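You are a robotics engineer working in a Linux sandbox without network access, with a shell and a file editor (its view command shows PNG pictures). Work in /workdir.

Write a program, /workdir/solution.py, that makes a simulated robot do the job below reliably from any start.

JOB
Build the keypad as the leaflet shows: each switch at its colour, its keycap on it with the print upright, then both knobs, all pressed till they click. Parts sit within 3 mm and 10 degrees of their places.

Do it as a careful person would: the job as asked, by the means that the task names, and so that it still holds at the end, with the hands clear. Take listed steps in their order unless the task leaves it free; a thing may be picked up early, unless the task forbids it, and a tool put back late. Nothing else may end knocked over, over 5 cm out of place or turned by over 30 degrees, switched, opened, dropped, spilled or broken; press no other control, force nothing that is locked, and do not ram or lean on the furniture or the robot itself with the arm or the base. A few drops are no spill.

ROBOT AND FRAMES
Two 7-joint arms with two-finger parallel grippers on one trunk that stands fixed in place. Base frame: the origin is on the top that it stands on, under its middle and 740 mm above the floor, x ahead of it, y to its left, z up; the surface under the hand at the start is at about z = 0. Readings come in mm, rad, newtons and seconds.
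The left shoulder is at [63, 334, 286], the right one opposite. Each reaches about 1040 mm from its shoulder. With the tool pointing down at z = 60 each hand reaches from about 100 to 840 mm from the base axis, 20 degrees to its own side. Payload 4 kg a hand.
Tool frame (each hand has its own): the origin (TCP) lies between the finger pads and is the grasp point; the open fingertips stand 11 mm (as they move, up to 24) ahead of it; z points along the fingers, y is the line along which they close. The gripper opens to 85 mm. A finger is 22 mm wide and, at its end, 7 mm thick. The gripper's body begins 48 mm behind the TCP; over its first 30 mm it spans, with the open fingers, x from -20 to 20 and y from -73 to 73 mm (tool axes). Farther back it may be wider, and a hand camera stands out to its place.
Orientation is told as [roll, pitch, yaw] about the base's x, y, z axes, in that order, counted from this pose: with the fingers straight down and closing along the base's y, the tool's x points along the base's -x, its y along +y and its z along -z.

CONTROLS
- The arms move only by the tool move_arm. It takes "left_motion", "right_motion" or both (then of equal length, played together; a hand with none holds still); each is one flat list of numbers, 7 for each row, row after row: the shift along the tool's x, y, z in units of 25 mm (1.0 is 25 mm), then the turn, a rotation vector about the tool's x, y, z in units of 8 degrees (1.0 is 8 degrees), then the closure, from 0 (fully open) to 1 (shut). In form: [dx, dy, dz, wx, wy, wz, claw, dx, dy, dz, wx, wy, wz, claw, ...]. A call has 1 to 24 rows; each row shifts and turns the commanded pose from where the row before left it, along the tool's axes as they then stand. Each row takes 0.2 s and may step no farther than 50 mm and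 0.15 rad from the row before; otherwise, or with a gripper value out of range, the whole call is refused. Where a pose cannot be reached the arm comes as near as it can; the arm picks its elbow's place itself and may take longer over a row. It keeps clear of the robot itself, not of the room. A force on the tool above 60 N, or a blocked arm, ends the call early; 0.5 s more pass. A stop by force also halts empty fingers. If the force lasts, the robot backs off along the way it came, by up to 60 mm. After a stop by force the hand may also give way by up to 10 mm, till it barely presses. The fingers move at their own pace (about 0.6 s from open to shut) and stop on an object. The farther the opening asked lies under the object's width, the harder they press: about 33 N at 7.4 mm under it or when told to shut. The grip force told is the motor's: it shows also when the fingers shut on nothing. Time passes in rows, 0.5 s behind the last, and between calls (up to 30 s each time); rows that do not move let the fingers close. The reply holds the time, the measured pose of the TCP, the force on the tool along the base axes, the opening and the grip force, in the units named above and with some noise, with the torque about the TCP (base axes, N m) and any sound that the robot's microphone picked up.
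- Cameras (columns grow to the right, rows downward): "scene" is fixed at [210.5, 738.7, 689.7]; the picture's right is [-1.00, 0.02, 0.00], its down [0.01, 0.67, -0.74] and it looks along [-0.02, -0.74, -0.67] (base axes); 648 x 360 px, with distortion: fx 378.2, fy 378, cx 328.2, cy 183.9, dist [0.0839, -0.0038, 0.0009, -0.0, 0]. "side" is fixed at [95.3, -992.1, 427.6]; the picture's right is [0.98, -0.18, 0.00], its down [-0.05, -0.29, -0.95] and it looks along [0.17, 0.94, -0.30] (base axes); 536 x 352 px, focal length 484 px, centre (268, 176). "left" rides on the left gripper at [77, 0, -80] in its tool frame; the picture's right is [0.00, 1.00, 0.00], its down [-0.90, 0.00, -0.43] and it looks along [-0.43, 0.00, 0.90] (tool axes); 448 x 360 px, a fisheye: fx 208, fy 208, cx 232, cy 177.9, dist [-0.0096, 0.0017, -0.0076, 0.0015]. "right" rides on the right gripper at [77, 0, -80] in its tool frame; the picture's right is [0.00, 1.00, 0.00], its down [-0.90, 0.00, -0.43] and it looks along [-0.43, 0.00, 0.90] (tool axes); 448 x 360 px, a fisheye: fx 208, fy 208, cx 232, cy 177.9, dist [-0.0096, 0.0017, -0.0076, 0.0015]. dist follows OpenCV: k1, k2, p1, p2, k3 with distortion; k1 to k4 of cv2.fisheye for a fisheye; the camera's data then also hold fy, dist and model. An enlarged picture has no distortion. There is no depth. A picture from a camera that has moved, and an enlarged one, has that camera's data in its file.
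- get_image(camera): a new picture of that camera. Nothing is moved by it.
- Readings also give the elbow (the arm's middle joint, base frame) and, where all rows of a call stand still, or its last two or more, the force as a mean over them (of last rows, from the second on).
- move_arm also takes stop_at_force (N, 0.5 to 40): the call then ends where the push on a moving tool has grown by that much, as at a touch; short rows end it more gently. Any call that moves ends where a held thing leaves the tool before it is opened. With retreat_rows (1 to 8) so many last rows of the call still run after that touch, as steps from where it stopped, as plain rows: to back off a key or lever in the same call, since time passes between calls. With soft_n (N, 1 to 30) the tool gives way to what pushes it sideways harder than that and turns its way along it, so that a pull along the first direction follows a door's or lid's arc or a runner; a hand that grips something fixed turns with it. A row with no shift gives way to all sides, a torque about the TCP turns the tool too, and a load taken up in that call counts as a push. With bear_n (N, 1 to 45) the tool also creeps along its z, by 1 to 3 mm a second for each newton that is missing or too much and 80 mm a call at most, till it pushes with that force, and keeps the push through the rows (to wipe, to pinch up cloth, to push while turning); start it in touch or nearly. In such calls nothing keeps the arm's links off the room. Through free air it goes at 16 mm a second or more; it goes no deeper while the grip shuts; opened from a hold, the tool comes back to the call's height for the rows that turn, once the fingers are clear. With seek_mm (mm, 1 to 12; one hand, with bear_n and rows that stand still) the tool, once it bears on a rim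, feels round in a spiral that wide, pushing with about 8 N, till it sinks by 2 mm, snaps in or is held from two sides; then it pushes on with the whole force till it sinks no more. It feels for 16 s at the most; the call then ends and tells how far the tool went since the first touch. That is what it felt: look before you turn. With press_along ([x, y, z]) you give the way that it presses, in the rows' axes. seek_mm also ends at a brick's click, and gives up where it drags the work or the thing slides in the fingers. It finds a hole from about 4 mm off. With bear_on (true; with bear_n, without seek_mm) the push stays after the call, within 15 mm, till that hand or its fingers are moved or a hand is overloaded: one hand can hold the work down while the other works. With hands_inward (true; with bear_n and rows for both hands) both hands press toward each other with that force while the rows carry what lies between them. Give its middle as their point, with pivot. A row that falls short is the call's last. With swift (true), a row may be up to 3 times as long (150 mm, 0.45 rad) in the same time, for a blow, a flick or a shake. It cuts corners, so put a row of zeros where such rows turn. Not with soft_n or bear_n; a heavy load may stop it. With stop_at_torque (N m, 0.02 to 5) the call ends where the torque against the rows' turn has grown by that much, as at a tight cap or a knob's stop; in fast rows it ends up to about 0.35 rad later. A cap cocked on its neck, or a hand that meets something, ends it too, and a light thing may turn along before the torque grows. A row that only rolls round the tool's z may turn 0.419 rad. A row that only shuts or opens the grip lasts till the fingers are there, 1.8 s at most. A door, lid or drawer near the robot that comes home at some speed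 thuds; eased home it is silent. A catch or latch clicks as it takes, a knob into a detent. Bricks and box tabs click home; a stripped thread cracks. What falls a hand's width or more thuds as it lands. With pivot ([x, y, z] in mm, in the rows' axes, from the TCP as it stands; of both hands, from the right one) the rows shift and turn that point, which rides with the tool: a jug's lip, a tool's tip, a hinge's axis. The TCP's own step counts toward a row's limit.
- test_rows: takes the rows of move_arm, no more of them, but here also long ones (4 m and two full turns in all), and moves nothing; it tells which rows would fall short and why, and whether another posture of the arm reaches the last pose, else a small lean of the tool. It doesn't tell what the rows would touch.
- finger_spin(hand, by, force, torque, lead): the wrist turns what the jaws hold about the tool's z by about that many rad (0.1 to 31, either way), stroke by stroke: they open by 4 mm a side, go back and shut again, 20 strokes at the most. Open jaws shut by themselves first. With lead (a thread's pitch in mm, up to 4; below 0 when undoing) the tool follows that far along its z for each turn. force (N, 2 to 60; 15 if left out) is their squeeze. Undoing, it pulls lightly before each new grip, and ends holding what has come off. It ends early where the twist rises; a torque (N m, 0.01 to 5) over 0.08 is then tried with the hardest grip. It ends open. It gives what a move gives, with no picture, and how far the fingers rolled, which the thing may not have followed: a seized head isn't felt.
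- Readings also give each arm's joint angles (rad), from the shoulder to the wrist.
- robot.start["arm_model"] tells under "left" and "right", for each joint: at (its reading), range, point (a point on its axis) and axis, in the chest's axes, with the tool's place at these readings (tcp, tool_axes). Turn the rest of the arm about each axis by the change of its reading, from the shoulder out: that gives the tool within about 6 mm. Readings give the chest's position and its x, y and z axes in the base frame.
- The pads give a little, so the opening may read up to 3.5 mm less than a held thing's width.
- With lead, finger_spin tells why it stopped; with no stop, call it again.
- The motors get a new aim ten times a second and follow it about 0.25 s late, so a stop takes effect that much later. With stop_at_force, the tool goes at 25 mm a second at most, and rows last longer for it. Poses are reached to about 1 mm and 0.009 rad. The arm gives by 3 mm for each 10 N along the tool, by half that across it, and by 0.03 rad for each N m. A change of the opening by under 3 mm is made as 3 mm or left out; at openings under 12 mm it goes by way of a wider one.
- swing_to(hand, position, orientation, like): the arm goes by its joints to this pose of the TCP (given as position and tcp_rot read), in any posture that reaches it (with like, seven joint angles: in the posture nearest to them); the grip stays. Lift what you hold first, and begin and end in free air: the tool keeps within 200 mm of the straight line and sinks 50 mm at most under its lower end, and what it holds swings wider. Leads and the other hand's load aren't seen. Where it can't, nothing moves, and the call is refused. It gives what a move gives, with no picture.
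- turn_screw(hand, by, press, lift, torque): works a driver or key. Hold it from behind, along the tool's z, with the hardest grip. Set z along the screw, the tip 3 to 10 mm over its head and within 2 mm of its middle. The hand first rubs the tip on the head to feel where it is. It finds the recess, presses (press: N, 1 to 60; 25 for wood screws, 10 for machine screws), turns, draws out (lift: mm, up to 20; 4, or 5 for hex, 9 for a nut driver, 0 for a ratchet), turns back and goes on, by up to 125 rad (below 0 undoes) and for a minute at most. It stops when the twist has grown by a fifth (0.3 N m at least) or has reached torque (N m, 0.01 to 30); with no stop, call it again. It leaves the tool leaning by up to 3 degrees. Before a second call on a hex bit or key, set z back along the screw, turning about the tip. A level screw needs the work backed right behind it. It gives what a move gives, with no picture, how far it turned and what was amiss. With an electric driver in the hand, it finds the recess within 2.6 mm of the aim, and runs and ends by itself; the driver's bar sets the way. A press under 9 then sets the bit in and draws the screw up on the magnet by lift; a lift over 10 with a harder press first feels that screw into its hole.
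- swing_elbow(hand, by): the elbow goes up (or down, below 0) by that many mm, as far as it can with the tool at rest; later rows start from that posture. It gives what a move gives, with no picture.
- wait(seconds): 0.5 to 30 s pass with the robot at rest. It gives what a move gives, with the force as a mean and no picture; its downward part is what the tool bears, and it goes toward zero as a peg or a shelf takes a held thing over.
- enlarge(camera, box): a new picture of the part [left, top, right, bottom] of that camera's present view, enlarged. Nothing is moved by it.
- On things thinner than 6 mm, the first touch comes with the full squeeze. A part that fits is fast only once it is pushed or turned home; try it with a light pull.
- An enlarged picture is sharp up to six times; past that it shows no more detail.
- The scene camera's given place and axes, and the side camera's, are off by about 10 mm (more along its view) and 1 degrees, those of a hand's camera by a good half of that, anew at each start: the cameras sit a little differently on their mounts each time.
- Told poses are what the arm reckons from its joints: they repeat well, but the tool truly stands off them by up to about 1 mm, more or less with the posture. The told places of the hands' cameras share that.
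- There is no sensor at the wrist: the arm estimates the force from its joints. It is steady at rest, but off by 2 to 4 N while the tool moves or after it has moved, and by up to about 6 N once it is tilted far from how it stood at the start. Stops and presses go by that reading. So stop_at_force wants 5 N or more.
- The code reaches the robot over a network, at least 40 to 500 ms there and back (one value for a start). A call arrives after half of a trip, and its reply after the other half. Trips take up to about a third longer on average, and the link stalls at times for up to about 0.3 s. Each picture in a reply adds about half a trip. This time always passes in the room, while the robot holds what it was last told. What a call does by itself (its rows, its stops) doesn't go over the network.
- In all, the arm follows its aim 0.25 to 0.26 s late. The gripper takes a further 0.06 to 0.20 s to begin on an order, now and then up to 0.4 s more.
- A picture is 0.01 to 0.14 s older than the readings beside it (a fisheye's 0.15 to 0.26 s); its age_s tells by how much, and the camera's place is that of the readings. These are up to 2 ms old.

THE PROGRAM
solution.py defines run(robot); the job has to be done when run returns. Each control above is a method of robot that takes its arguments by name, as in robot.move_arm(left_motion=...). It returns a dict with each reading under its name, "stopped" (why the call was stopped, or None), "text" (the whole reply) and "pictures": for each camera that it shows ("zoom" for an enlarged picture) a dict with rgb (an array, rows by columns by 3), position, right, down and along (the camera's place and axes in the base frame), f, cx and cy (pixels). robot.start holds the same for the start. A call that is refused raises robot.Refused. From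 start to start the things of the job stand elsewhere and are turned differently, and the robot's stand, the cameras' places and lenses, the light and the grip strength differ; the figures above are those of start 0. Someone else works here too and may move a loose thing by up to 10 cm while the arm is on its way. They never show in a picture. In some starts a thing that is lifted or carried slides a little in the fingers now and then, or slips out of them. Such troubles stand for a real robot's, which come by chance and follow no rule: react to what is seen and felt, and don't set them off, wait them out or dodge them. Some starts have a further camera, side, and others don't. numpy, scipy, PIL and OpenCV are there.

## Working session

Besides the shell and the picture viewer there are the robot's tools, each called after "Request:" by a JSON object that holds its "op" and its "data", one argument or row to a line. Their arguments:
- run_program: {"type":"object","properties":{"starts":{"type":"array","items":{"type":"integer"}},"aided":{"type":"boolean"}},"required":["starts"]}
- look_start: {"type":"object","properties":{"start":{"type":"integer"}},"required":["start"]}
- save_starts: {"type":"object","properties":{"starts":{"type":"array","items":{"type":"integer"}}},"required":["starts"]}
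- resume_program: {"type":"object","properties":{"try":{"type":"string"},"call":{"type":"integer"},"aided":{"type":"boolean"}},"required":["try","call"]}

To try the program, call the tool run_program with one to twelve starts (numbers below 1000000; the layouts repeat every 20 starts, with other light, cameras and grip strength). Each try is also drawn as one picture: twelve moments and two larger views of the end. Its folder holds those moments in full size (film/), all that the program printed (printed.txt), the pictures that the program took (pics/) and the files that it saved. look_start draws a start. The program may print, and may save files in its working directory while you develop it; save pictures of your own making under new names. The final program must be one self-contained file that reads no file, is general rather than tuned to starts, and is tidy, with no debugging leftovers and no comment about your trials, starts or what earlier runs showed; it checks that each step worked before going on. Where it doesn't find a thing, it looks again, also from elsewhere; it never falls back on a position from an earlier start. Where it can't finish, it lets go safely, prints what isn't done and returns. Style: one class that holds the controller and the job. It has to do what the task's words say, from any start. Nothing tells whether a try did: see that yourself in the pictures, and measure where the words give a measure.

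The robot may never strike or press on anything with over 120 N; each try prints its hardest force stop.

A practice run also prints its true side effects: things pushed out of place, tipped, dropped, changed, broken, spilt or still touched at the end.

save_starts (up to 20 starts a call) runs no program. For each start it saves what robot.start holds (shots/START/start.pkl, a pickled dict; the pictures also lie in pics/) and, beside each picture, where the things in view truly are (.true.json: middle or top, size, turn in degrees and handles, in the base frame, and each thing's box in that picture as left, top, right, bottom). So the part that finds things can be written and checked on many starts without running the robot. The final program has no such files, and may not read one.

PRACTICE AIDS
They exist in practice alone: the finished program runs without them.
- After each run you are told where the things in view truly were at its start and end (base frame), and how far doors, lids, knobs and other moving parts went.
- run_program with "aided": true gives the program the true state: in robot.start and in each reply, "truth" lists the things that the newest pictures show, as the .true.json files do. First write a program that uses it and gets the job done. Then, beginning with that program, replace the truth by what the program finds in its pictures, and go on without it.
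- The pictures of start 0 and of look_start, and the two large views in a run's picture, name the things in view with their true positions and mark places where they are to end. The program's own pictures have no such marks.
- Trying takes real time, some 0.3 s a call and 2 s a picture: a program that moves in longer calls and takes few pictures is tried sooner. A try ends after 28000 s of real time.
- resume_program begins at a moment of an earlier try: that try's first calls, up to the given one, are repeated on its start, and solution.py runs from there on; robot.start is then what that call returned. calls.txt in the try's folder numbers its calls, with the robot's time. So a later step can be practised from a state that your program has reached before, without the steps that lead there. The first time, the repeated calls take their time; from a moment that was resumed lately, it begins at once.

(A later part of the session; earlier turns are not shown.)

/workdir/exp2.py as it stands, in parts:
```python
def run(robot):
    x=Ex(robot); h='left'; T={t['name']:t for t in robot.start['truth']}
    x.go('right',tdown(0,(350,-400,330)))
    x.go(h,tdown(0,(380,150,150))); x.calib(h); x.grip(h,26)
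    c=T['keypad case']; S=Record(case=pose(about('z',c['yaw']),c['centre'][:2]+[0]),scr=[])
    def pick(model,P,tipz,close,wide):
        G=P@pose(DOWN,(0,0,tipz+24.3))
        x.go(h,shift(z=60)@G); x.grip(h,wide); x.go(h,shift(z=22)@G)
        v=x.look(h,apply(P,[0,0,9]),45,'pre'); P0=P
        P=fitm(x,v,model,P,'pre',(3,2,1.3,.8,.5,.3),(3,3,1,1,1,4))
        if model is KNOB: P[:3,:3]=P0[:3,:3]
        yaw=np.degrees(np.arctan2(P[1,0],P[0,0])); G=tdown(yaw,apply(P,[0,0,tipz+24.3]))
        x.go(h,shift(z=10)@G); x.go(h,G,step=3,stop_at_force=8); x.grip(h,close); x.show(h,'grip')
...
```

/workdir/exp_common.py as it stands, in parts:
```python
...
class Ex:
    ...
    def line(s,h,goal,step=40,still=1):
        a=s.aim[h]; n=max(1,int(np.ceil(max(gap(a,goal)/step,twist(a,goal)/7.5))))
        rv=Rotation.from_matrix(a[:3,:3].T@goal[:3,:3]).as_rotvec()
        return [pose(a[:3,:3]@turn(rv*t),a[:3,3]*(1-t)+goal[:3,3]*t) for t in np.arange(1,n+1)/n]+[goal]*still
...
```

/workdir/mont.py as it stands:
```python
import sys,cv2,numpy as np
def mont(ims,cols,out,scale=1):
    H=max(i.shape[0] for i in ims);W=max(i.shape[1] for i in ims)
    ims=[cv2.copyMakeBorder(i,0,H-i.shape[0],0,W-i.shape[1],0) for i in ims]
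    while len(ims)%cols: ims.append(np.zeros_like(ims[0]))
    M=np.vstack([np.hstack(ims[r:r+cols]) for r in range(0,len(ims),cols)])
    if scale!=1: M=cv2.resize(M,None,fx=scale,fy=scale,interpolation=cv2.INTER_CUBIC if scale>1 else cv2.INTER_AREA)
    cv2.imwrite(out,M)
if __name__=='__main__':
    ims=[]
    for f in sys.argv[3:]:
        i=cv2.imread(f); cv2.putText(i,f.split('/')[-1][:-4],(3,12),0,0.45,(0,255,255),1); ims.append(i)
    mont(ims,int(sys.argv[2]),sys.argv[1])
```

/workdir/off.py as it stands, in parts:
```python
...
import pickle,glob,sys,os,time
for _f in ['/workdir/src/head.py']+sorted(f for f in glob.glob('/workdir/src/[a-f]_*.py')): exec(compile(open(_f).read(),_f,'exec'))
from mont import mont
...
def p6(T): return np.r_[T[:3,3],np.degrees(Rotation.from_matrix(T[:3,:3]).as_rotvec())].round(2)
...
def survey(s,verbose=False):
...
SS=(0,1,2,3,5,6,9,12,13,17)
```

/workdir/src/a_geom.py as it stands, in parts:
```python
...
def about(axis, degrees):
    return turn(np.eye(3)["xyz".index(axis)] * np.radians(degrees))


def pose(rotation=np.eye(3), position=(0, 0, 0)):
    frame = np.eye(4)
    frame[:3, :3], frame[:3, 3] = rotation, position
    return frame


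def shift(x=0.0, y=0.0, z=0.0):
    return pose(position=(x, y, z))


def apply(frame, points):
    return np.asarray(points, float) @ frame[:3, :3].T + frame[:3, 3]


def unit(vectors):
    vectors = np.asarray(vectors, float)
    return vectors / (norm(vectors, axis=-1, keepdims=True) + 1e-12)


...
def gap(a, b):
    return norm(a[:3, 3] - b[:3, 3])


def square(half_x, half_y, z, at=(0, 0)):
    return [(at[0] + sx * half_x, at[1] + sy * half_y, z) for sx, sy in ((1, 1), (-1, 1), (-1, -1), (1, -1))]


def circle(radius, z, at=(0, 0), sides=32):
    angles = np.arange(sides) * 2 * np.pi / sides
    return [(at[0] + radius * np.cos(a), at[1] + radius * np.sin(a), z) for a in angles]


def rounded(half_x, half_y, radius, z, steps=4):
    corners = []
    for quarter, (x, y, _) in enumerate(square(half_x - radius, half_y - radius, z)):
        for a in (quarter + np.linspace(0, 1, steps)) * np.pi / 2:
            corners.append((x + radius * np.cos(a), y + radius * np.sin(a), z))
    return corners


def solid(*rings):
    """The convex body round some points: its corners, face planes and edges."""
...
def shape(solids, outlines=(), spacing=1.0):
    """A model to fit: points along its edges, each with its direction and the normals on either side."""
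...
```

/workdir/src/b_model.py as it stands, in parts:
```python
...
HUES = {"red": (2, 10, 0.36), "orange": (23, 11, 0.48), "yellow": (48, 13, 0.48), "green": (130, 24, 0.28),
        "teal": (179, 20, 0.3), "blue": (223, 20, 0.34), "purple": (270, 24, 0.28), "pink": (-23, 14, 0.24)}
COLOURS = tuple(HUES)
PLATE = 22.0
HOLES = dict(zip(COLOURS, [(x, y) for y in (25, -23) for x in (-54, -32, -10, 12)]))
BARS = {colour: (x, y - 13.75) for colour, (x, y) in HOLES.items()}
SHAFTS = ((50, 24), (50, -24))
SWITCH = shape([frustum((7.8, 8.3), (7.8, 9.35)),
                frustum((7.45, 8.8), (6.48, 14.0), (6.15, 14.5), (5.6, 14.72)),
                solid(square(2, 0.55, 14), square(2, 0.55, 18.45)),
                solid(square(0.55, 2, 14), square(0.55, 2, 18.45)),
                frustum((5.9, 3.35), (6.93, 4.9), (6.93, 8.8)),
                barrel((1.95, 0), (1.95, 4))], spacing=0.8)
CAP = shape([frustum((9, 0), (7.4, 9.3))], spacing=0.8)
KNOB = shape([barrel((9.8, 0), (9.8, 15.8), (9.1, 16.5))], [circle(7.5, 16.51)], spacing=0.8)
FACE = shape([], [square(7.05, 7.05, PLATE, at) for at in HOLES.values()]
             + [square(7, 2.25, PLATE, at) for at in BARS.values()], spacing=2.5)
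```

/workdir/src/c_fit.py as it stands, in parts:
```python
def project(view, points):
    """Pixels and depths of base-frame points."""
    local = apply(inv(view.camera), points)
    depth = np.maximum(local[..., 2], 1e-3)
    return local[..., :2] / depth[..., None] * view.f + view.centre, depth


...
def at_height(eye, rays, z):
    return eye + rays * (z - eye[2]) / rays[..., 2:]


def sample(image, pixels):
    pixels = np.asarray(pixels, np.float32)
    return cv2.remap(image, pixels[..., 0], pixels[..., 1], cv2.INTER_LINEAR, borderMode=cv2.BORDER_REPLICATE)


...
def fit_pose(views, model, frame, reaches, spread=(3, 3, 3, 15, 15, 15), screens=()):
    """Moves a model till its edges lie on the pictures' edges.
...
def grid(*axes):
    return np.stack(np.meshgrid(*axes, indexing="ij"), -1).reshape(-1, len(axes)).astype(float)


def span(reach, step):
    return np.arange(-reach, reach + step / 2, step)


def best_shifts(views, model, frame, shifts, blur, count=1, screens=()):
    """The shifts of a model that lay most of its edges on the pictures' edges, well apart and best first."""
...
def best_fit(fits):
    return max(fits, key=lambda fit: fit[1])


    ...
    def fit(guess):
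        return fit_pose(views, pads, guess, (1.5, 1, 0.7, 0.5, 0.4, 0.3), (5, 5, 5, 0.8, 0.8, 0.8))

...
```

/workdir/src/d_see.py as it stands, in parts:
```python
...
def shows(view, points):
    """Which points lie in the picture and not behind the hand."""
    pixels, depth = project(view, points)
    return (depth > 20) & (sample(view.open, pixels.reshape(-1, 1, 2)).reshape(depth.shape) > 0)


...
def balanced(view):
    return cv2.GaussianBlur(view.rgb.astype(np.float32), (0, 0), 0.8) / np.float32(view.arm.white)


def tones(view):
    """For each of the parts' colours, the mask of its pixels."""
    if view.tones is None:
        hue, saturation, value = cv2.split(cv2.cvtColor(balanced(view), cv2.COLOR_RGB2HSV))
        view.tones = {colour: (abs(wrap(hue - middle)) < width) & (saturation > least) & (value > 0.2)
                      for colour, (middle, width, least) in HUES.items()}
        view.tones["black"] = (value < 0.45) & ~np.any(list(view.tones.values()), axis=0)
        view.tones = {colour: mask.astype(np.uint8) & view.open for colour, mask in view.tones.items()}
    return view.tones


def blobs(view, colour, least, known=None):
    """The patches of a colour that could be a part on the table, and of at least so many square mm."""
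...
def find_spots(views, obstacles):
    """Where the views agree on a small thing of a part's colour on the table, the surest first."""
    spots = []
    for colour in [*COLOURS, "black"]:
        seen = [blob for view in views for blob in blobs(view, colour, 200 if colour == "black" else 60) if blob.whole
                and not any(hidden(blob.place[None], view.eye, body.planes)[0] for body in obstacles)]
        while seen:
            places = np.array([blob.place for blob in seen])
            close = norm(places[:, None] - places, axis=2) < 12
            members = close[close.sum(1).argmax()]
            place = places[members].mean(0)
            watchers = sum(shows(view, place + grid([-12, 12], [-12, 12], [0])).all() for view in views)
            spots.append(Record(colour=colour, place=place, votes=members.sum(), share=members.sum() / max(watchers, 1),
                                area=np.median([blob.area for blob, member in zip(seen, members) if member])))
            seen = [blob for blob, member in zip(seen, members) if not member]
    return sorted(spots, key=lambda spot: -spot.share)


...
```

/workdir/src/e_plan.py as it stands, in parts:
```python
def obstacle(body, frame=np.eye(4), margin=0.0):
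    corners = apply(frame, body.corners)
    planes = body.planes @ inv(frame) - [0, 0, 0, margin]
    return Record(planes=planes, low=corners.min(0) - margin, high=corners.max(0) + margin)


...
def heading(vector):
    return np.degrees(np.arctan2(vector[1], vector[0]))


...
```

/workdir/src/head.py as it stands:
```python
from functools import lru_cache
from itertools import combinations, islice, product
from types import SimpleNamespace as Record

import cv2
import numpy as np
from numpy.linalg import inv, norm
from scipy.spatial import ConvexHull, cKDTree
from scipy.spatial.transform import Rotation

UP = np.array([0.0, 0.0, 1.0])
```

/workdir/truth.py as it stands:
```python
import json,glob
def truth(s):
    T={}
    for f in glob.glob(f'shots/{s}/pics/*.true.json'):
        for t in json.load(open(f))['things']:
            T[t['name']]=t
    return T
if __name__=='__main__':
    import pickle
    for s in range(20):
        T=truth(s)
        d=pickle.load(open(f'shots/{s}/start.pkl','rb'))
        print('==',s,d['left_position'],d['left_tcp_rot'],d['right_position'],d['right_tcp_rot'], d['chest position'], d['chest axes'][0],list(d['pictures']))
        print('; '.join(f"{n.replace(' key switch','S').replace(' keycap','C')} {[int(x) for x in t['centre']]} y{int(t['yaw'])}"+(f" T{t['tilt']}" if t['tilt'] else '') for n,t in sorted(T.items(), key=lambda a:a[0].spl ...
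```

View /workdir/v/m.png

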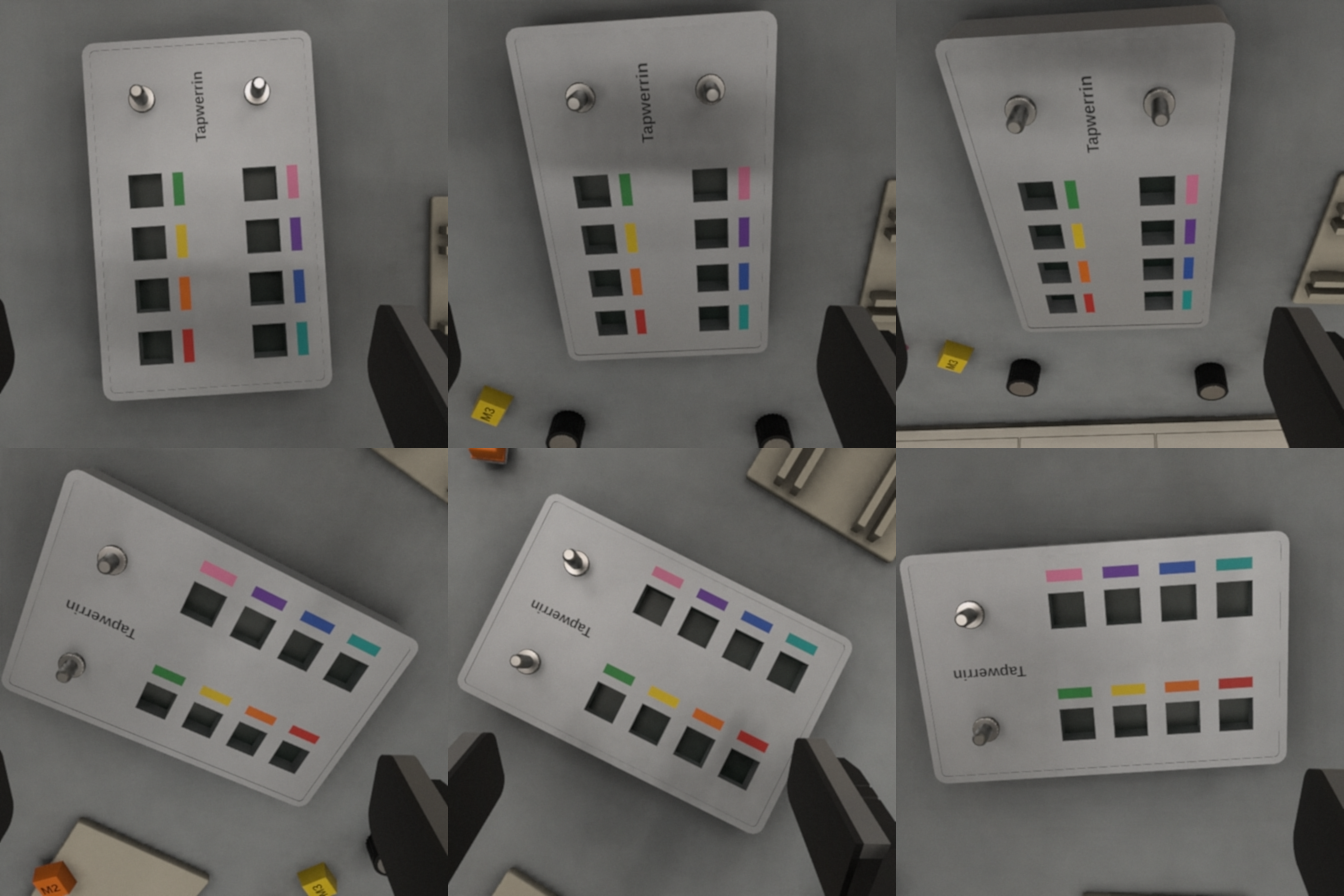

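```bash
cd /workdir && python - <<'P'
import re
t=open('src/head.py').read()
t=t.replace("from scipy.spatial import","from scipy.cluster.hierarchy import fclusterdata\nfrom scipy.spatial import")
open('src/head.py','w').write(t)
t=open('src/b_model.py').read()
t=t[:t.index('FACE = shape')]+'''CASE = [solid(rounded(75, 48, 6, 0, 3), rounded(75, 48, 6, PLATE, 3))] + [
    solid(circle(3.2, PLATE, at, 8), circle(3.2, 35.5, at, 8)) for at in SHAFTS]

# For each kind of part: its model and the solids that have its colour; the height of its base when it is seated; how
# far above its base the fingertips hold it, and how wide it is there; the height and width of its widest part; the
# tilts at which it can lie on the table; and the height that it must be carried at over its seat.
KINDS = {
    "switch": Record(name="switch", model=SWITCH, tinted=SWITCH.solids[:4], seat=13.7, tips=10.5, width=14.0,
                     waist=8.8, girth=15.6, rests=(0, 39, 76, 104, 138), hover=11),
    "keycap": Record(name="keycap", model=CAP, tinted=CAP.solids, seat=28.4, tips=2.7, width=16.5,
                     waist=3.0, girth=18.0, rests=(0, 100, 180), hover=8),
    "knob": Record(name="knob", model=KNOB, tinted=KNOB.solids, seat=25.0, tips=5.0, width=19.4,
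                   waist=8.2, girth=19.6, rests=(0, 90, 180), hover=13)}


def moved(body, frame):
    return solid(apply(frame, body.corners))


@lru_cache(maxsize=4)
def assembly(seated):
    """The model of the case with some parts on it, each given by the name of its kind and its place."""
    solids = [moved(body, shift(*at, KINDS[name].seat)) for name, at in seated
              for body in KINDS[name].tinted[:2 if name == "switch" and ("keycap", at) in seated else None]]
    outlines = [square(7.05, 7.05, PLATE, at) for at in HOLES.values() if ("switch", at) not in seated]
    outlines += [square(7, 2.25, PLATE, at) for at in BARS.values()] + [rounded(75, 48, 6, PLATE)]
    return shape(solids, outlines, spacing=2.5)
'''
open('src/b_model.py','w').write(t)
P
cat > src/f_find.py <<'P'
def find_obstacles(points, case):
    """Convex bodies round the leaflets and other things that stand on the table, and the walls behind the leaflets."""
    points = points[(points[:, 2] > 28) & (points[:, 2] < 420) & (norm(points[:, :2] - case[:2, 3], axis=1) > 120)]
    points = points[cKDTree(points).query_ball_point(points, 32, return_length=True) > 3]
    groups = fclusterdata(points, 55, "distance") if len(points) > 1 else []
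    bodies, walls = [], []
    for group in (points[groups == label] for label in set(groups)):
        if len(group) < 20:
            continue
        if np.percentile(group[:, 2], 80) > 110:
            trios = group[np.random.default_rng(0).integers(len(group), size=(300, 3))]
            normals = unit(np.cross(trios[:, 1] - trios[:, 0], trios[:, 2] - trios[:, 0]))
            flat = (abs(((group - trios[:, :1]) * normals[:, None]).sum(2)) < 6) & (norm(normals[:, :2], axis=1) > 0.6)[:, None]
            sheet = group[flat[flat.sum(1).argmax()]]
            if len(sheet) > 0.5 * len(group):
                middle = sheet.mean(0)
                normal = np.linalg.svd(sheet - middle)[2][2]
                normal *= np.sign(normal @ ([250, 0, 400] - middle))
                level = unit(np.cross(UP, normal))
                slope = np.cross(normal, level)
                along, up = (sheet - middle) @ level, (sheet - middle) @ slope
                group = middle + grid([along.min() - 20, along.max() + 20],
                                      [-middle[2] / slope[2], up.max() + 25]) @ [level, slope]
                back = np.cross(UP, level)
                walls.append(np.r_[-back, (group @ back).min() + 200])
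        bodies.append(obstacle(solid(group, group * [1, 1, 0] - UP), margin=10))
    return bodies, walls


def find_case(views, seated):
    """The case's pose, from the pattern of its colours and then from its edges, and how well the edges fit."""
    marks = {}
    for colour, at in HOLES.items():
        marks[colour] = ((*at, 33) if ("keycap", at) in seated else (*at, 27) if ("switch", at) in seated
                         else (*BARS[colour], PLATE))
    seen = [blob for view in views for colour in COLOURS for blob in blobs(view, colour, 15)]
    if len(seen) < 4:
        return None, 0.0
    local = np.array([marks[blob.colour] for blob in seen])
    places = np.array([at_height(blob.view.eye, blob.ray, marks[blob.colour][2]) for blob in seen])
    colours = np.array([[blob.colour == colour for colour in COLOURS] for blob in seen])
    apart = norm(local[:, None] - local, axis=2)
    guesses = []
    for a, b in np.argwhere(np.triu((apart > 40) & (abs(apart - norm(places[:, None] - places, axis=2)) < 5))):
        frame = pose(about("z", heading(places[b] - places[a]) - heading(local[b] - local[a])))
        frame[:2, 3] = (places[[a, b]] - apply(frame, local[[a, b]])).mean(0)[:2]
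        agree = np.exp(-0.5 * (norm(apply(frame, local) - places, axis=1) / 3.5) ** 2)
        guesses.append((frame, np.sqrt(agree @ colours).sum()))
    if not guesses:
        return None, 0.0
    frame, _ = best_fit(guesses)
    middle = apply(frame, np.array(list(marks.values())))
    return fit_case(sorted(views, key=lambda view: -shows(view, middle).sum() * view.f / gap(view.camera, frame))[:3],
                    seated, frame)


def fit_case(views, seated, guess):
    """The case's pose near a guess, and the share of its edges that were found."""
    model = assembly(seated)
    shifts = grid(span(7, 0.7), span(7, 0.7), [0])
    guesses = [frame for degrees in (0, -3, 3)
               for frame in best_shifts(views, model, guess @ pose(about("z", degrees)), shifts, 0.7)]
    return best_fit(fit_pose(views, model, frame, (2, 1.3, 0.8, 0.5, 0.3), (2, 2, 1, 0.3, 0.3, 4)) for frame in guesses)


def bare_places(views, places, radius):
    """Which places show as bare table all round, in the views that see them."""
    ring = np.array([point for share in (0.2, 0.5, 0.75, 1) for point in circle(radius * share, 0, sides=16)])
    points = places[:, None] + ring
    bare, watchers = np.zeros(len(places)), np.zeros(len(places))
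    for view in views:
        whole = shows(view, points).all(1)
        if whole.any():
            colours = sample(balanced(view), project(view, points[whole])[0])
            grey = colours.mean(2)
            plain = (np.ptp(colours, axis=2) < 0.12 * grey).all(1) & (grey.min(1) > 0.72 * grey.max(1))
            bare[whole] += plain & (grey.min(1) > 0.55)
            watchers += whole
    return (bare >= 2) & (bare > 0.6 * watchers)
P
python - <<'P'
t=open('/workdir/src/d_see.py').read()
t=t.replace("(value < 0.45)","(value < 0.6)").replace('200 if colour == "black" else 60','120 if colour == "black" else 20')
open('/workdir/src/d_see.py','w').write(t)
P
cat > t1.py <<'P'
from off import *
ims=[]
for s in SS:
    V=survey(s); T=truth(s); t0=time.time()
    case,sh=find_case(V,()); c=T['keypad case']; t1=time.time()
    P=np.load(f'v/pts{s}.npy'); B,W=find_obstacles(P,case); t2=time.time()
    spots=find_spots(V,B); t3=time.time()
    G=grid(np.arange(100,560,15),span(300,15),[0]); bare=bare_places(V,G,35)
    print(s,'case',p6(inv(pose(about('z',c['yaw']),c['centre'][:2]+[0]))@case),round(sh,2),len(B),np.round(W).tolist(),np.round([t1-t0,t2-t1,t3-t2,time.time()-t3],1))
    im=np.full((587,440,3),255,np.uint8)
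    def px(p): return (int((p[0]+100)/3+10),int((800-p[1])/3))
    for p in G[bare]: cv2.circle(im,px(p),2,(200,255,200),-1)
    for b in B:
        Q=grid(np.arange(b.low[0],b.high[0],6),np.arange(b.low[1],b.high[1],6),[3]); 
        for z,col in ((3,(200,200,200)),(100,(150,150,150)),(200,(100,100,100))):
            Q[:,2]=z
            for p in Q[(Q@b.planes[:,:3].T+b.planes[:,3]).max(1)<0]: cv2.circle(im,px(p),1,col,-1)
    cv2.polylines(im,[np.int32([px(p) for p in apply(case,square(75,48,0))])],1,0)
    for n,t in T.items(): cv2.circle(im,px(t['centre']),5,(0,0,0),1)
    for sp in spots:
        if sp.share<0.25: continue
        col=(0,0,0) if sp.colour=='black' else tuple(int(x) for x in cv2.cvtColor(np.uint8([[[HUES[sp.colour][0]%360/2,255,255]]]),cv2.COLOR_HSV2BGR)[0,0])
        cv2.circle(im,px(sp.place),3 if sp.share>.5 and sp.votes>1 else 1,col,-1)
    cv2.putText(im,str(s),(3,15),0,.6,(0,0,0)); cv2.rectangle(im,(0,0),(439,586),0)
    ims.append(im[40:520,:380])
mont(ims,5,'v/m.png')
P
python t1.py
```

```text
Traceback (most recent call last):
  File "/workdir/t1.py", line 8, in <module>
    G=grid(np.arange(100,560,15),span(300,15),[0]); bare=bare_places(V,G,35)
                                                         ~~~~~~~~~~~^^^^^^^^
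  File "/workdir/src/f_find.py", line 72, in bare_places
    whole = shows(view, points).all(1)
            ~~~~~^^^^^^^^^^^^^^
  File "/workdir/src/d_see.py", line 30, in shows
    return (depth > 20) & (sample(view.open, pixels.reshape(-1, 1, 2)).reshape(depth.shape) > 0)
                           ~~~~~~^^^^^^^^^^^^^^^^^^^^^^^^^^^^^^^^^^^^^
  File "/workdir/src/c_fit.py", line 19, in sample
    return cv2.remap(image, pixels[..., 0], pixels[..., 1], cv2.INTER_LINEAR, borderMode=cv2.BORDER_REPLICATE)
           ~~~~~~~~~^^^^^^^^^^^^^^^^^^^^^^^^^^^^^^^^^^^^^^^^^^^^^^^^^^^^^^^^^^^^^^^^^^^^^^^^^^^^^^^^^^^^^^^^^^
cv2.error: OpenCV(4.12.0) /io/opencv/modules/imgproc/src/imgwarp.cpp:1713: error: (-215:Assertion failed) dst.cols < SHRT_MAX && dst.rows < SHRT_MAX && src.cols < SHRT_MAX && src.rows < SHRT_MAX in function 'remap'
```

View /workdir/v/m.png

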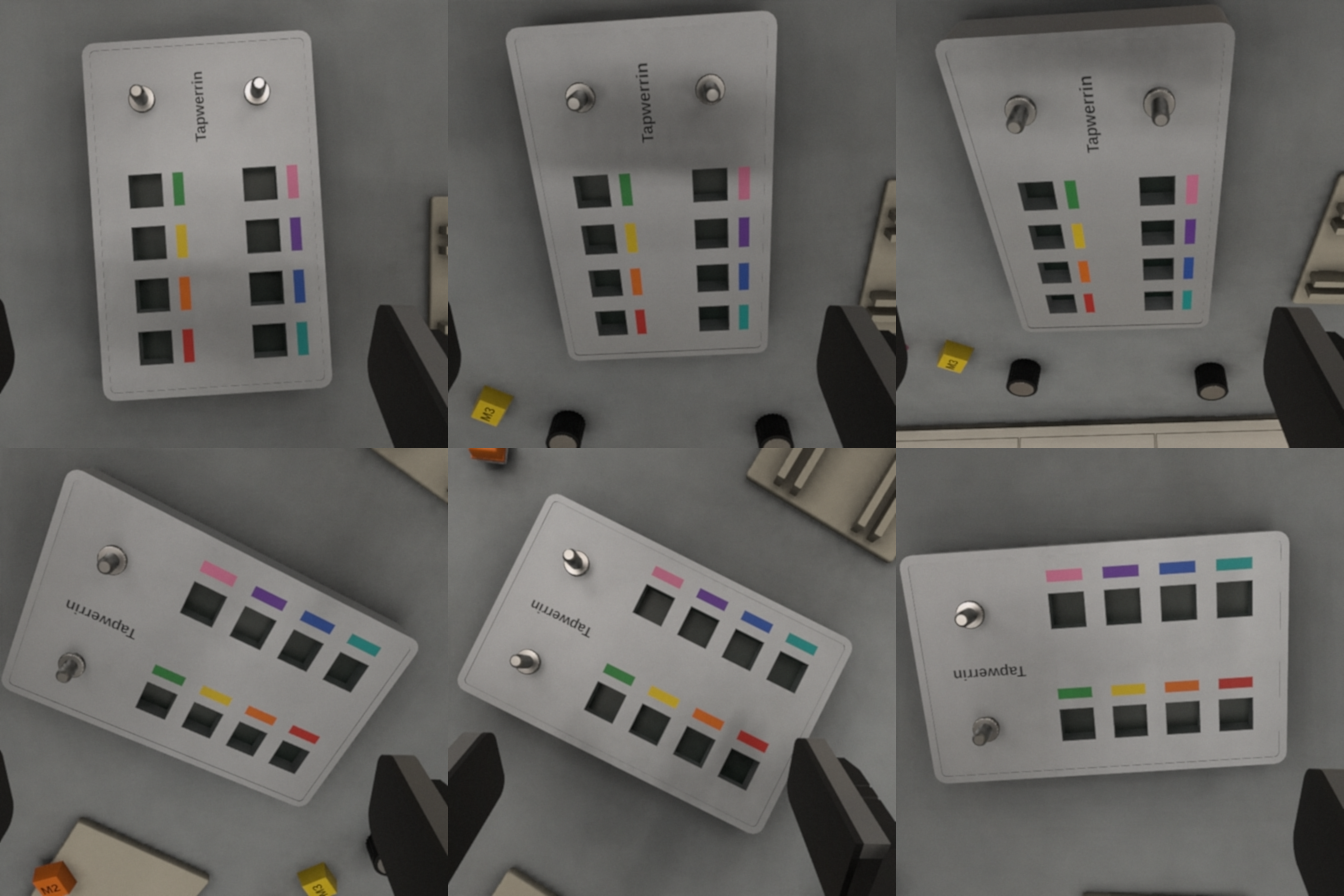

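```bash
cd /workdir && python - <<'P'
t=open('/workdir/src/d_see.py').read()
t=t.replace("""    return (depth > 20) & (sample(view.open, pixels.reshape(-1, 1, 2)).reshape(depth.shape) > 0)
""","""    cells = np.clip(pixels, 0, np.array(view.open.shape[::-1]) - 1).astype(int)
    return (depth > 20) & (view.open[cells[..., 1], cells[..., 0]] > 0)
""")
open('/workdir/src/d_see.py','w').write(t)
P
python t1.py
```

```text
0 case [-0.99 -0.9  -1.01  0.24 -0.04  0.34] 0.81 2 [[-1.0, -0.0, 0.0, 674.0]] [1.2 0.  0.3 0.2]
1 case [-0.24 -0.82 -1.04 -0.36  0.1   0.03] 0.83 4 [[-1.0, 0.0, -0.0, 710.0], [-1.0, 0.0, -0.0, 727.0]] [1.  0.  0.3 0.2]
2 case [ 0.41  0.32  1.14  0.01 -0.13 -0.3 ] 0.86 3 [[-1.0, 0.0, -0.0, 610.0]] [1.  0.  0.3 0.2]
3 case [-0.8   0.83  1.57  0.17  0.31  0.38] 0.96 2 [[-1.0, -0.0, 0.0, 727.0]] [1.1 0.  0.3 0.2]
5 case [ 0.45 -0.89 -0.77  0.06 -0.14  0.18] 0.88 3 [[0.0, -1.0, -0.0, 378.0], [-0.0, -1.0, 0.0, 438.0]] [1.1 0.  0.4 0.2]
6 case [-0.24 -0.1   0.93  0.01  0.03  0.34] 0.88 4 [[-1.0, -0.0, 0.0, 723.0], [-1.0, -0.0, 0.0, 734.0], [-1.0, 0.0, -0.0, 703.0]] [1.  0.  0.3 0.2]
9 case [ 0.33 -1.23 -0.31  0.19 -0.03 -0.4 ] 0.78 5 [[-1.0, 0.0, -0.0, 702.0], [-1.0, 0.0, -0.0, 701.0], [-1.0, -0.0, 0.0, 728.0], [-1.0, -0.0, 0.0, 723.0]] [1.1 0.  0.3 0.2]
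12 case [ 0.04 -0.21 -1.03 -0.11 -0.23 -0.17] 0.78 3 [[-1.0, 0.0, -0.0, 670.0], [-1.0, 0.0, -0.0, 668.0]] [1.1 0.  0.3 0.2]
13 case [-0.28 -0.16 -0.54  0.05 -0.11 -0.15] 0.79 3 [[-1.0, -0.0, 0.0, 704.0], [-1.0, 0.0, -0.0, 749.0]] [1.  0.  0.3 0.2]
17 case [ 0.73  0.91  0.47 -0.03  0.11  0.44] 0.79 4 [[-1.0, 0.0, -0.0, 636.0], [-1.0, -0.0, 0.0, 726.0], [-1.0, 0.0, -0.0, 738.0]] [1.  0.  0.3 0.2]
```

View /workdir/v/m.png

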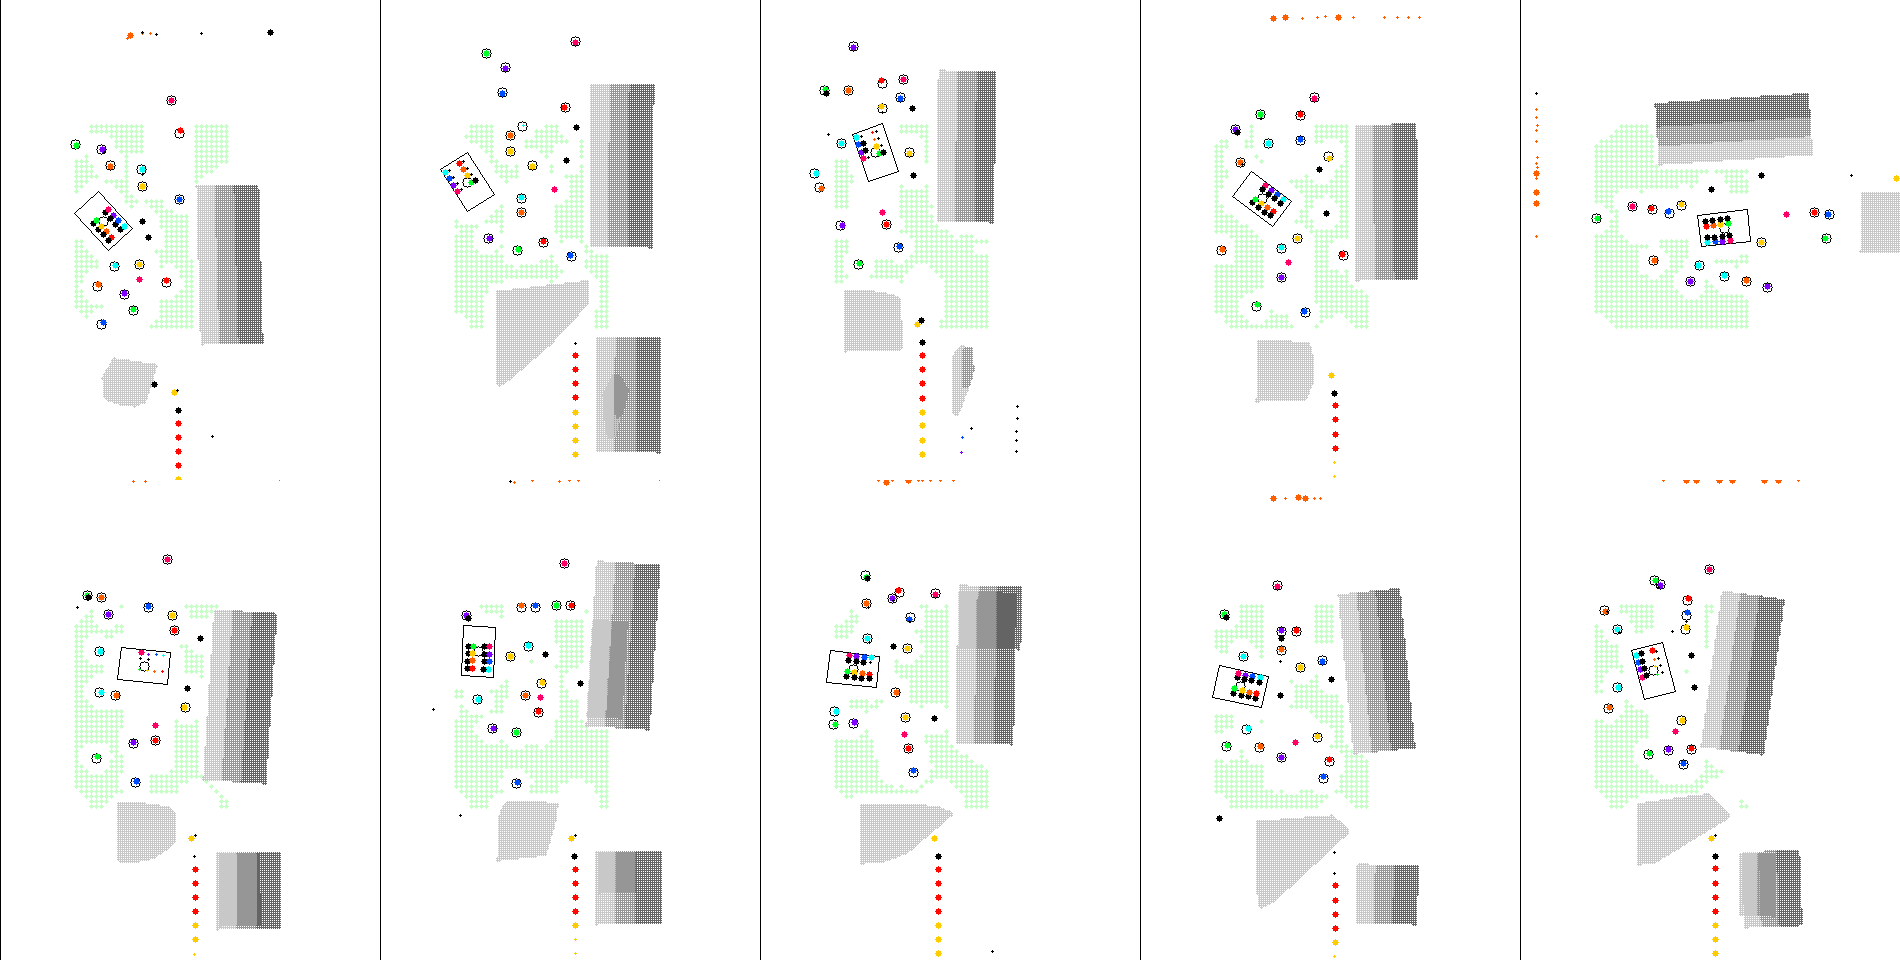

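```bash
cd /workdir && cat > t2.py <<'P'
from off import *
ims=[]
for s in SS:
    P=np.load(f'v/pts{s}.npy'); c=truth(s)['keypad case']; B,W=find_obstacles(P,shift(*c['centre']))
    w=W[0]; back=-w[:3]; lev=np.cross(back,UP)
    im=np.full((300,380,3),255,np.uint8)
    b=[b for b in B if b.high[2]>150]; b=min(b,key=lambda b:norm((b.low+b.high)[:2]/2-c['centre'][:2])); m=(b.low+b.high)/2
    Q=P[abs((P-m)@lev)<260]
    o=m@back-200
    for p in Q: cv2.circle(im,(int(p@back-o),int(290-p[2]*.9)),1,(0,0,255),-1)
    G=grid(np.arange(0,380,4),np.arange(0,320,4)); X=(G[:,:1]+o)*back+G[:,1:]*UP+(m@lev)*lev
    for b in B:
        for g in G[(X@b.planes[:,:3].T+b.planes[:,3]).max(1)<0]: im[int(290-g[1]*.9),int(g[0])]=0
    cv2.putText(im,f'{s} {int(o)}',(3,15),0,.6,(0,0,0)); cv2.line(im,(0,290),(380,290),0); ims.append(im)
mont(ims,5,'v/m.png')
P
python t2.py
```

```text
(no output)
```

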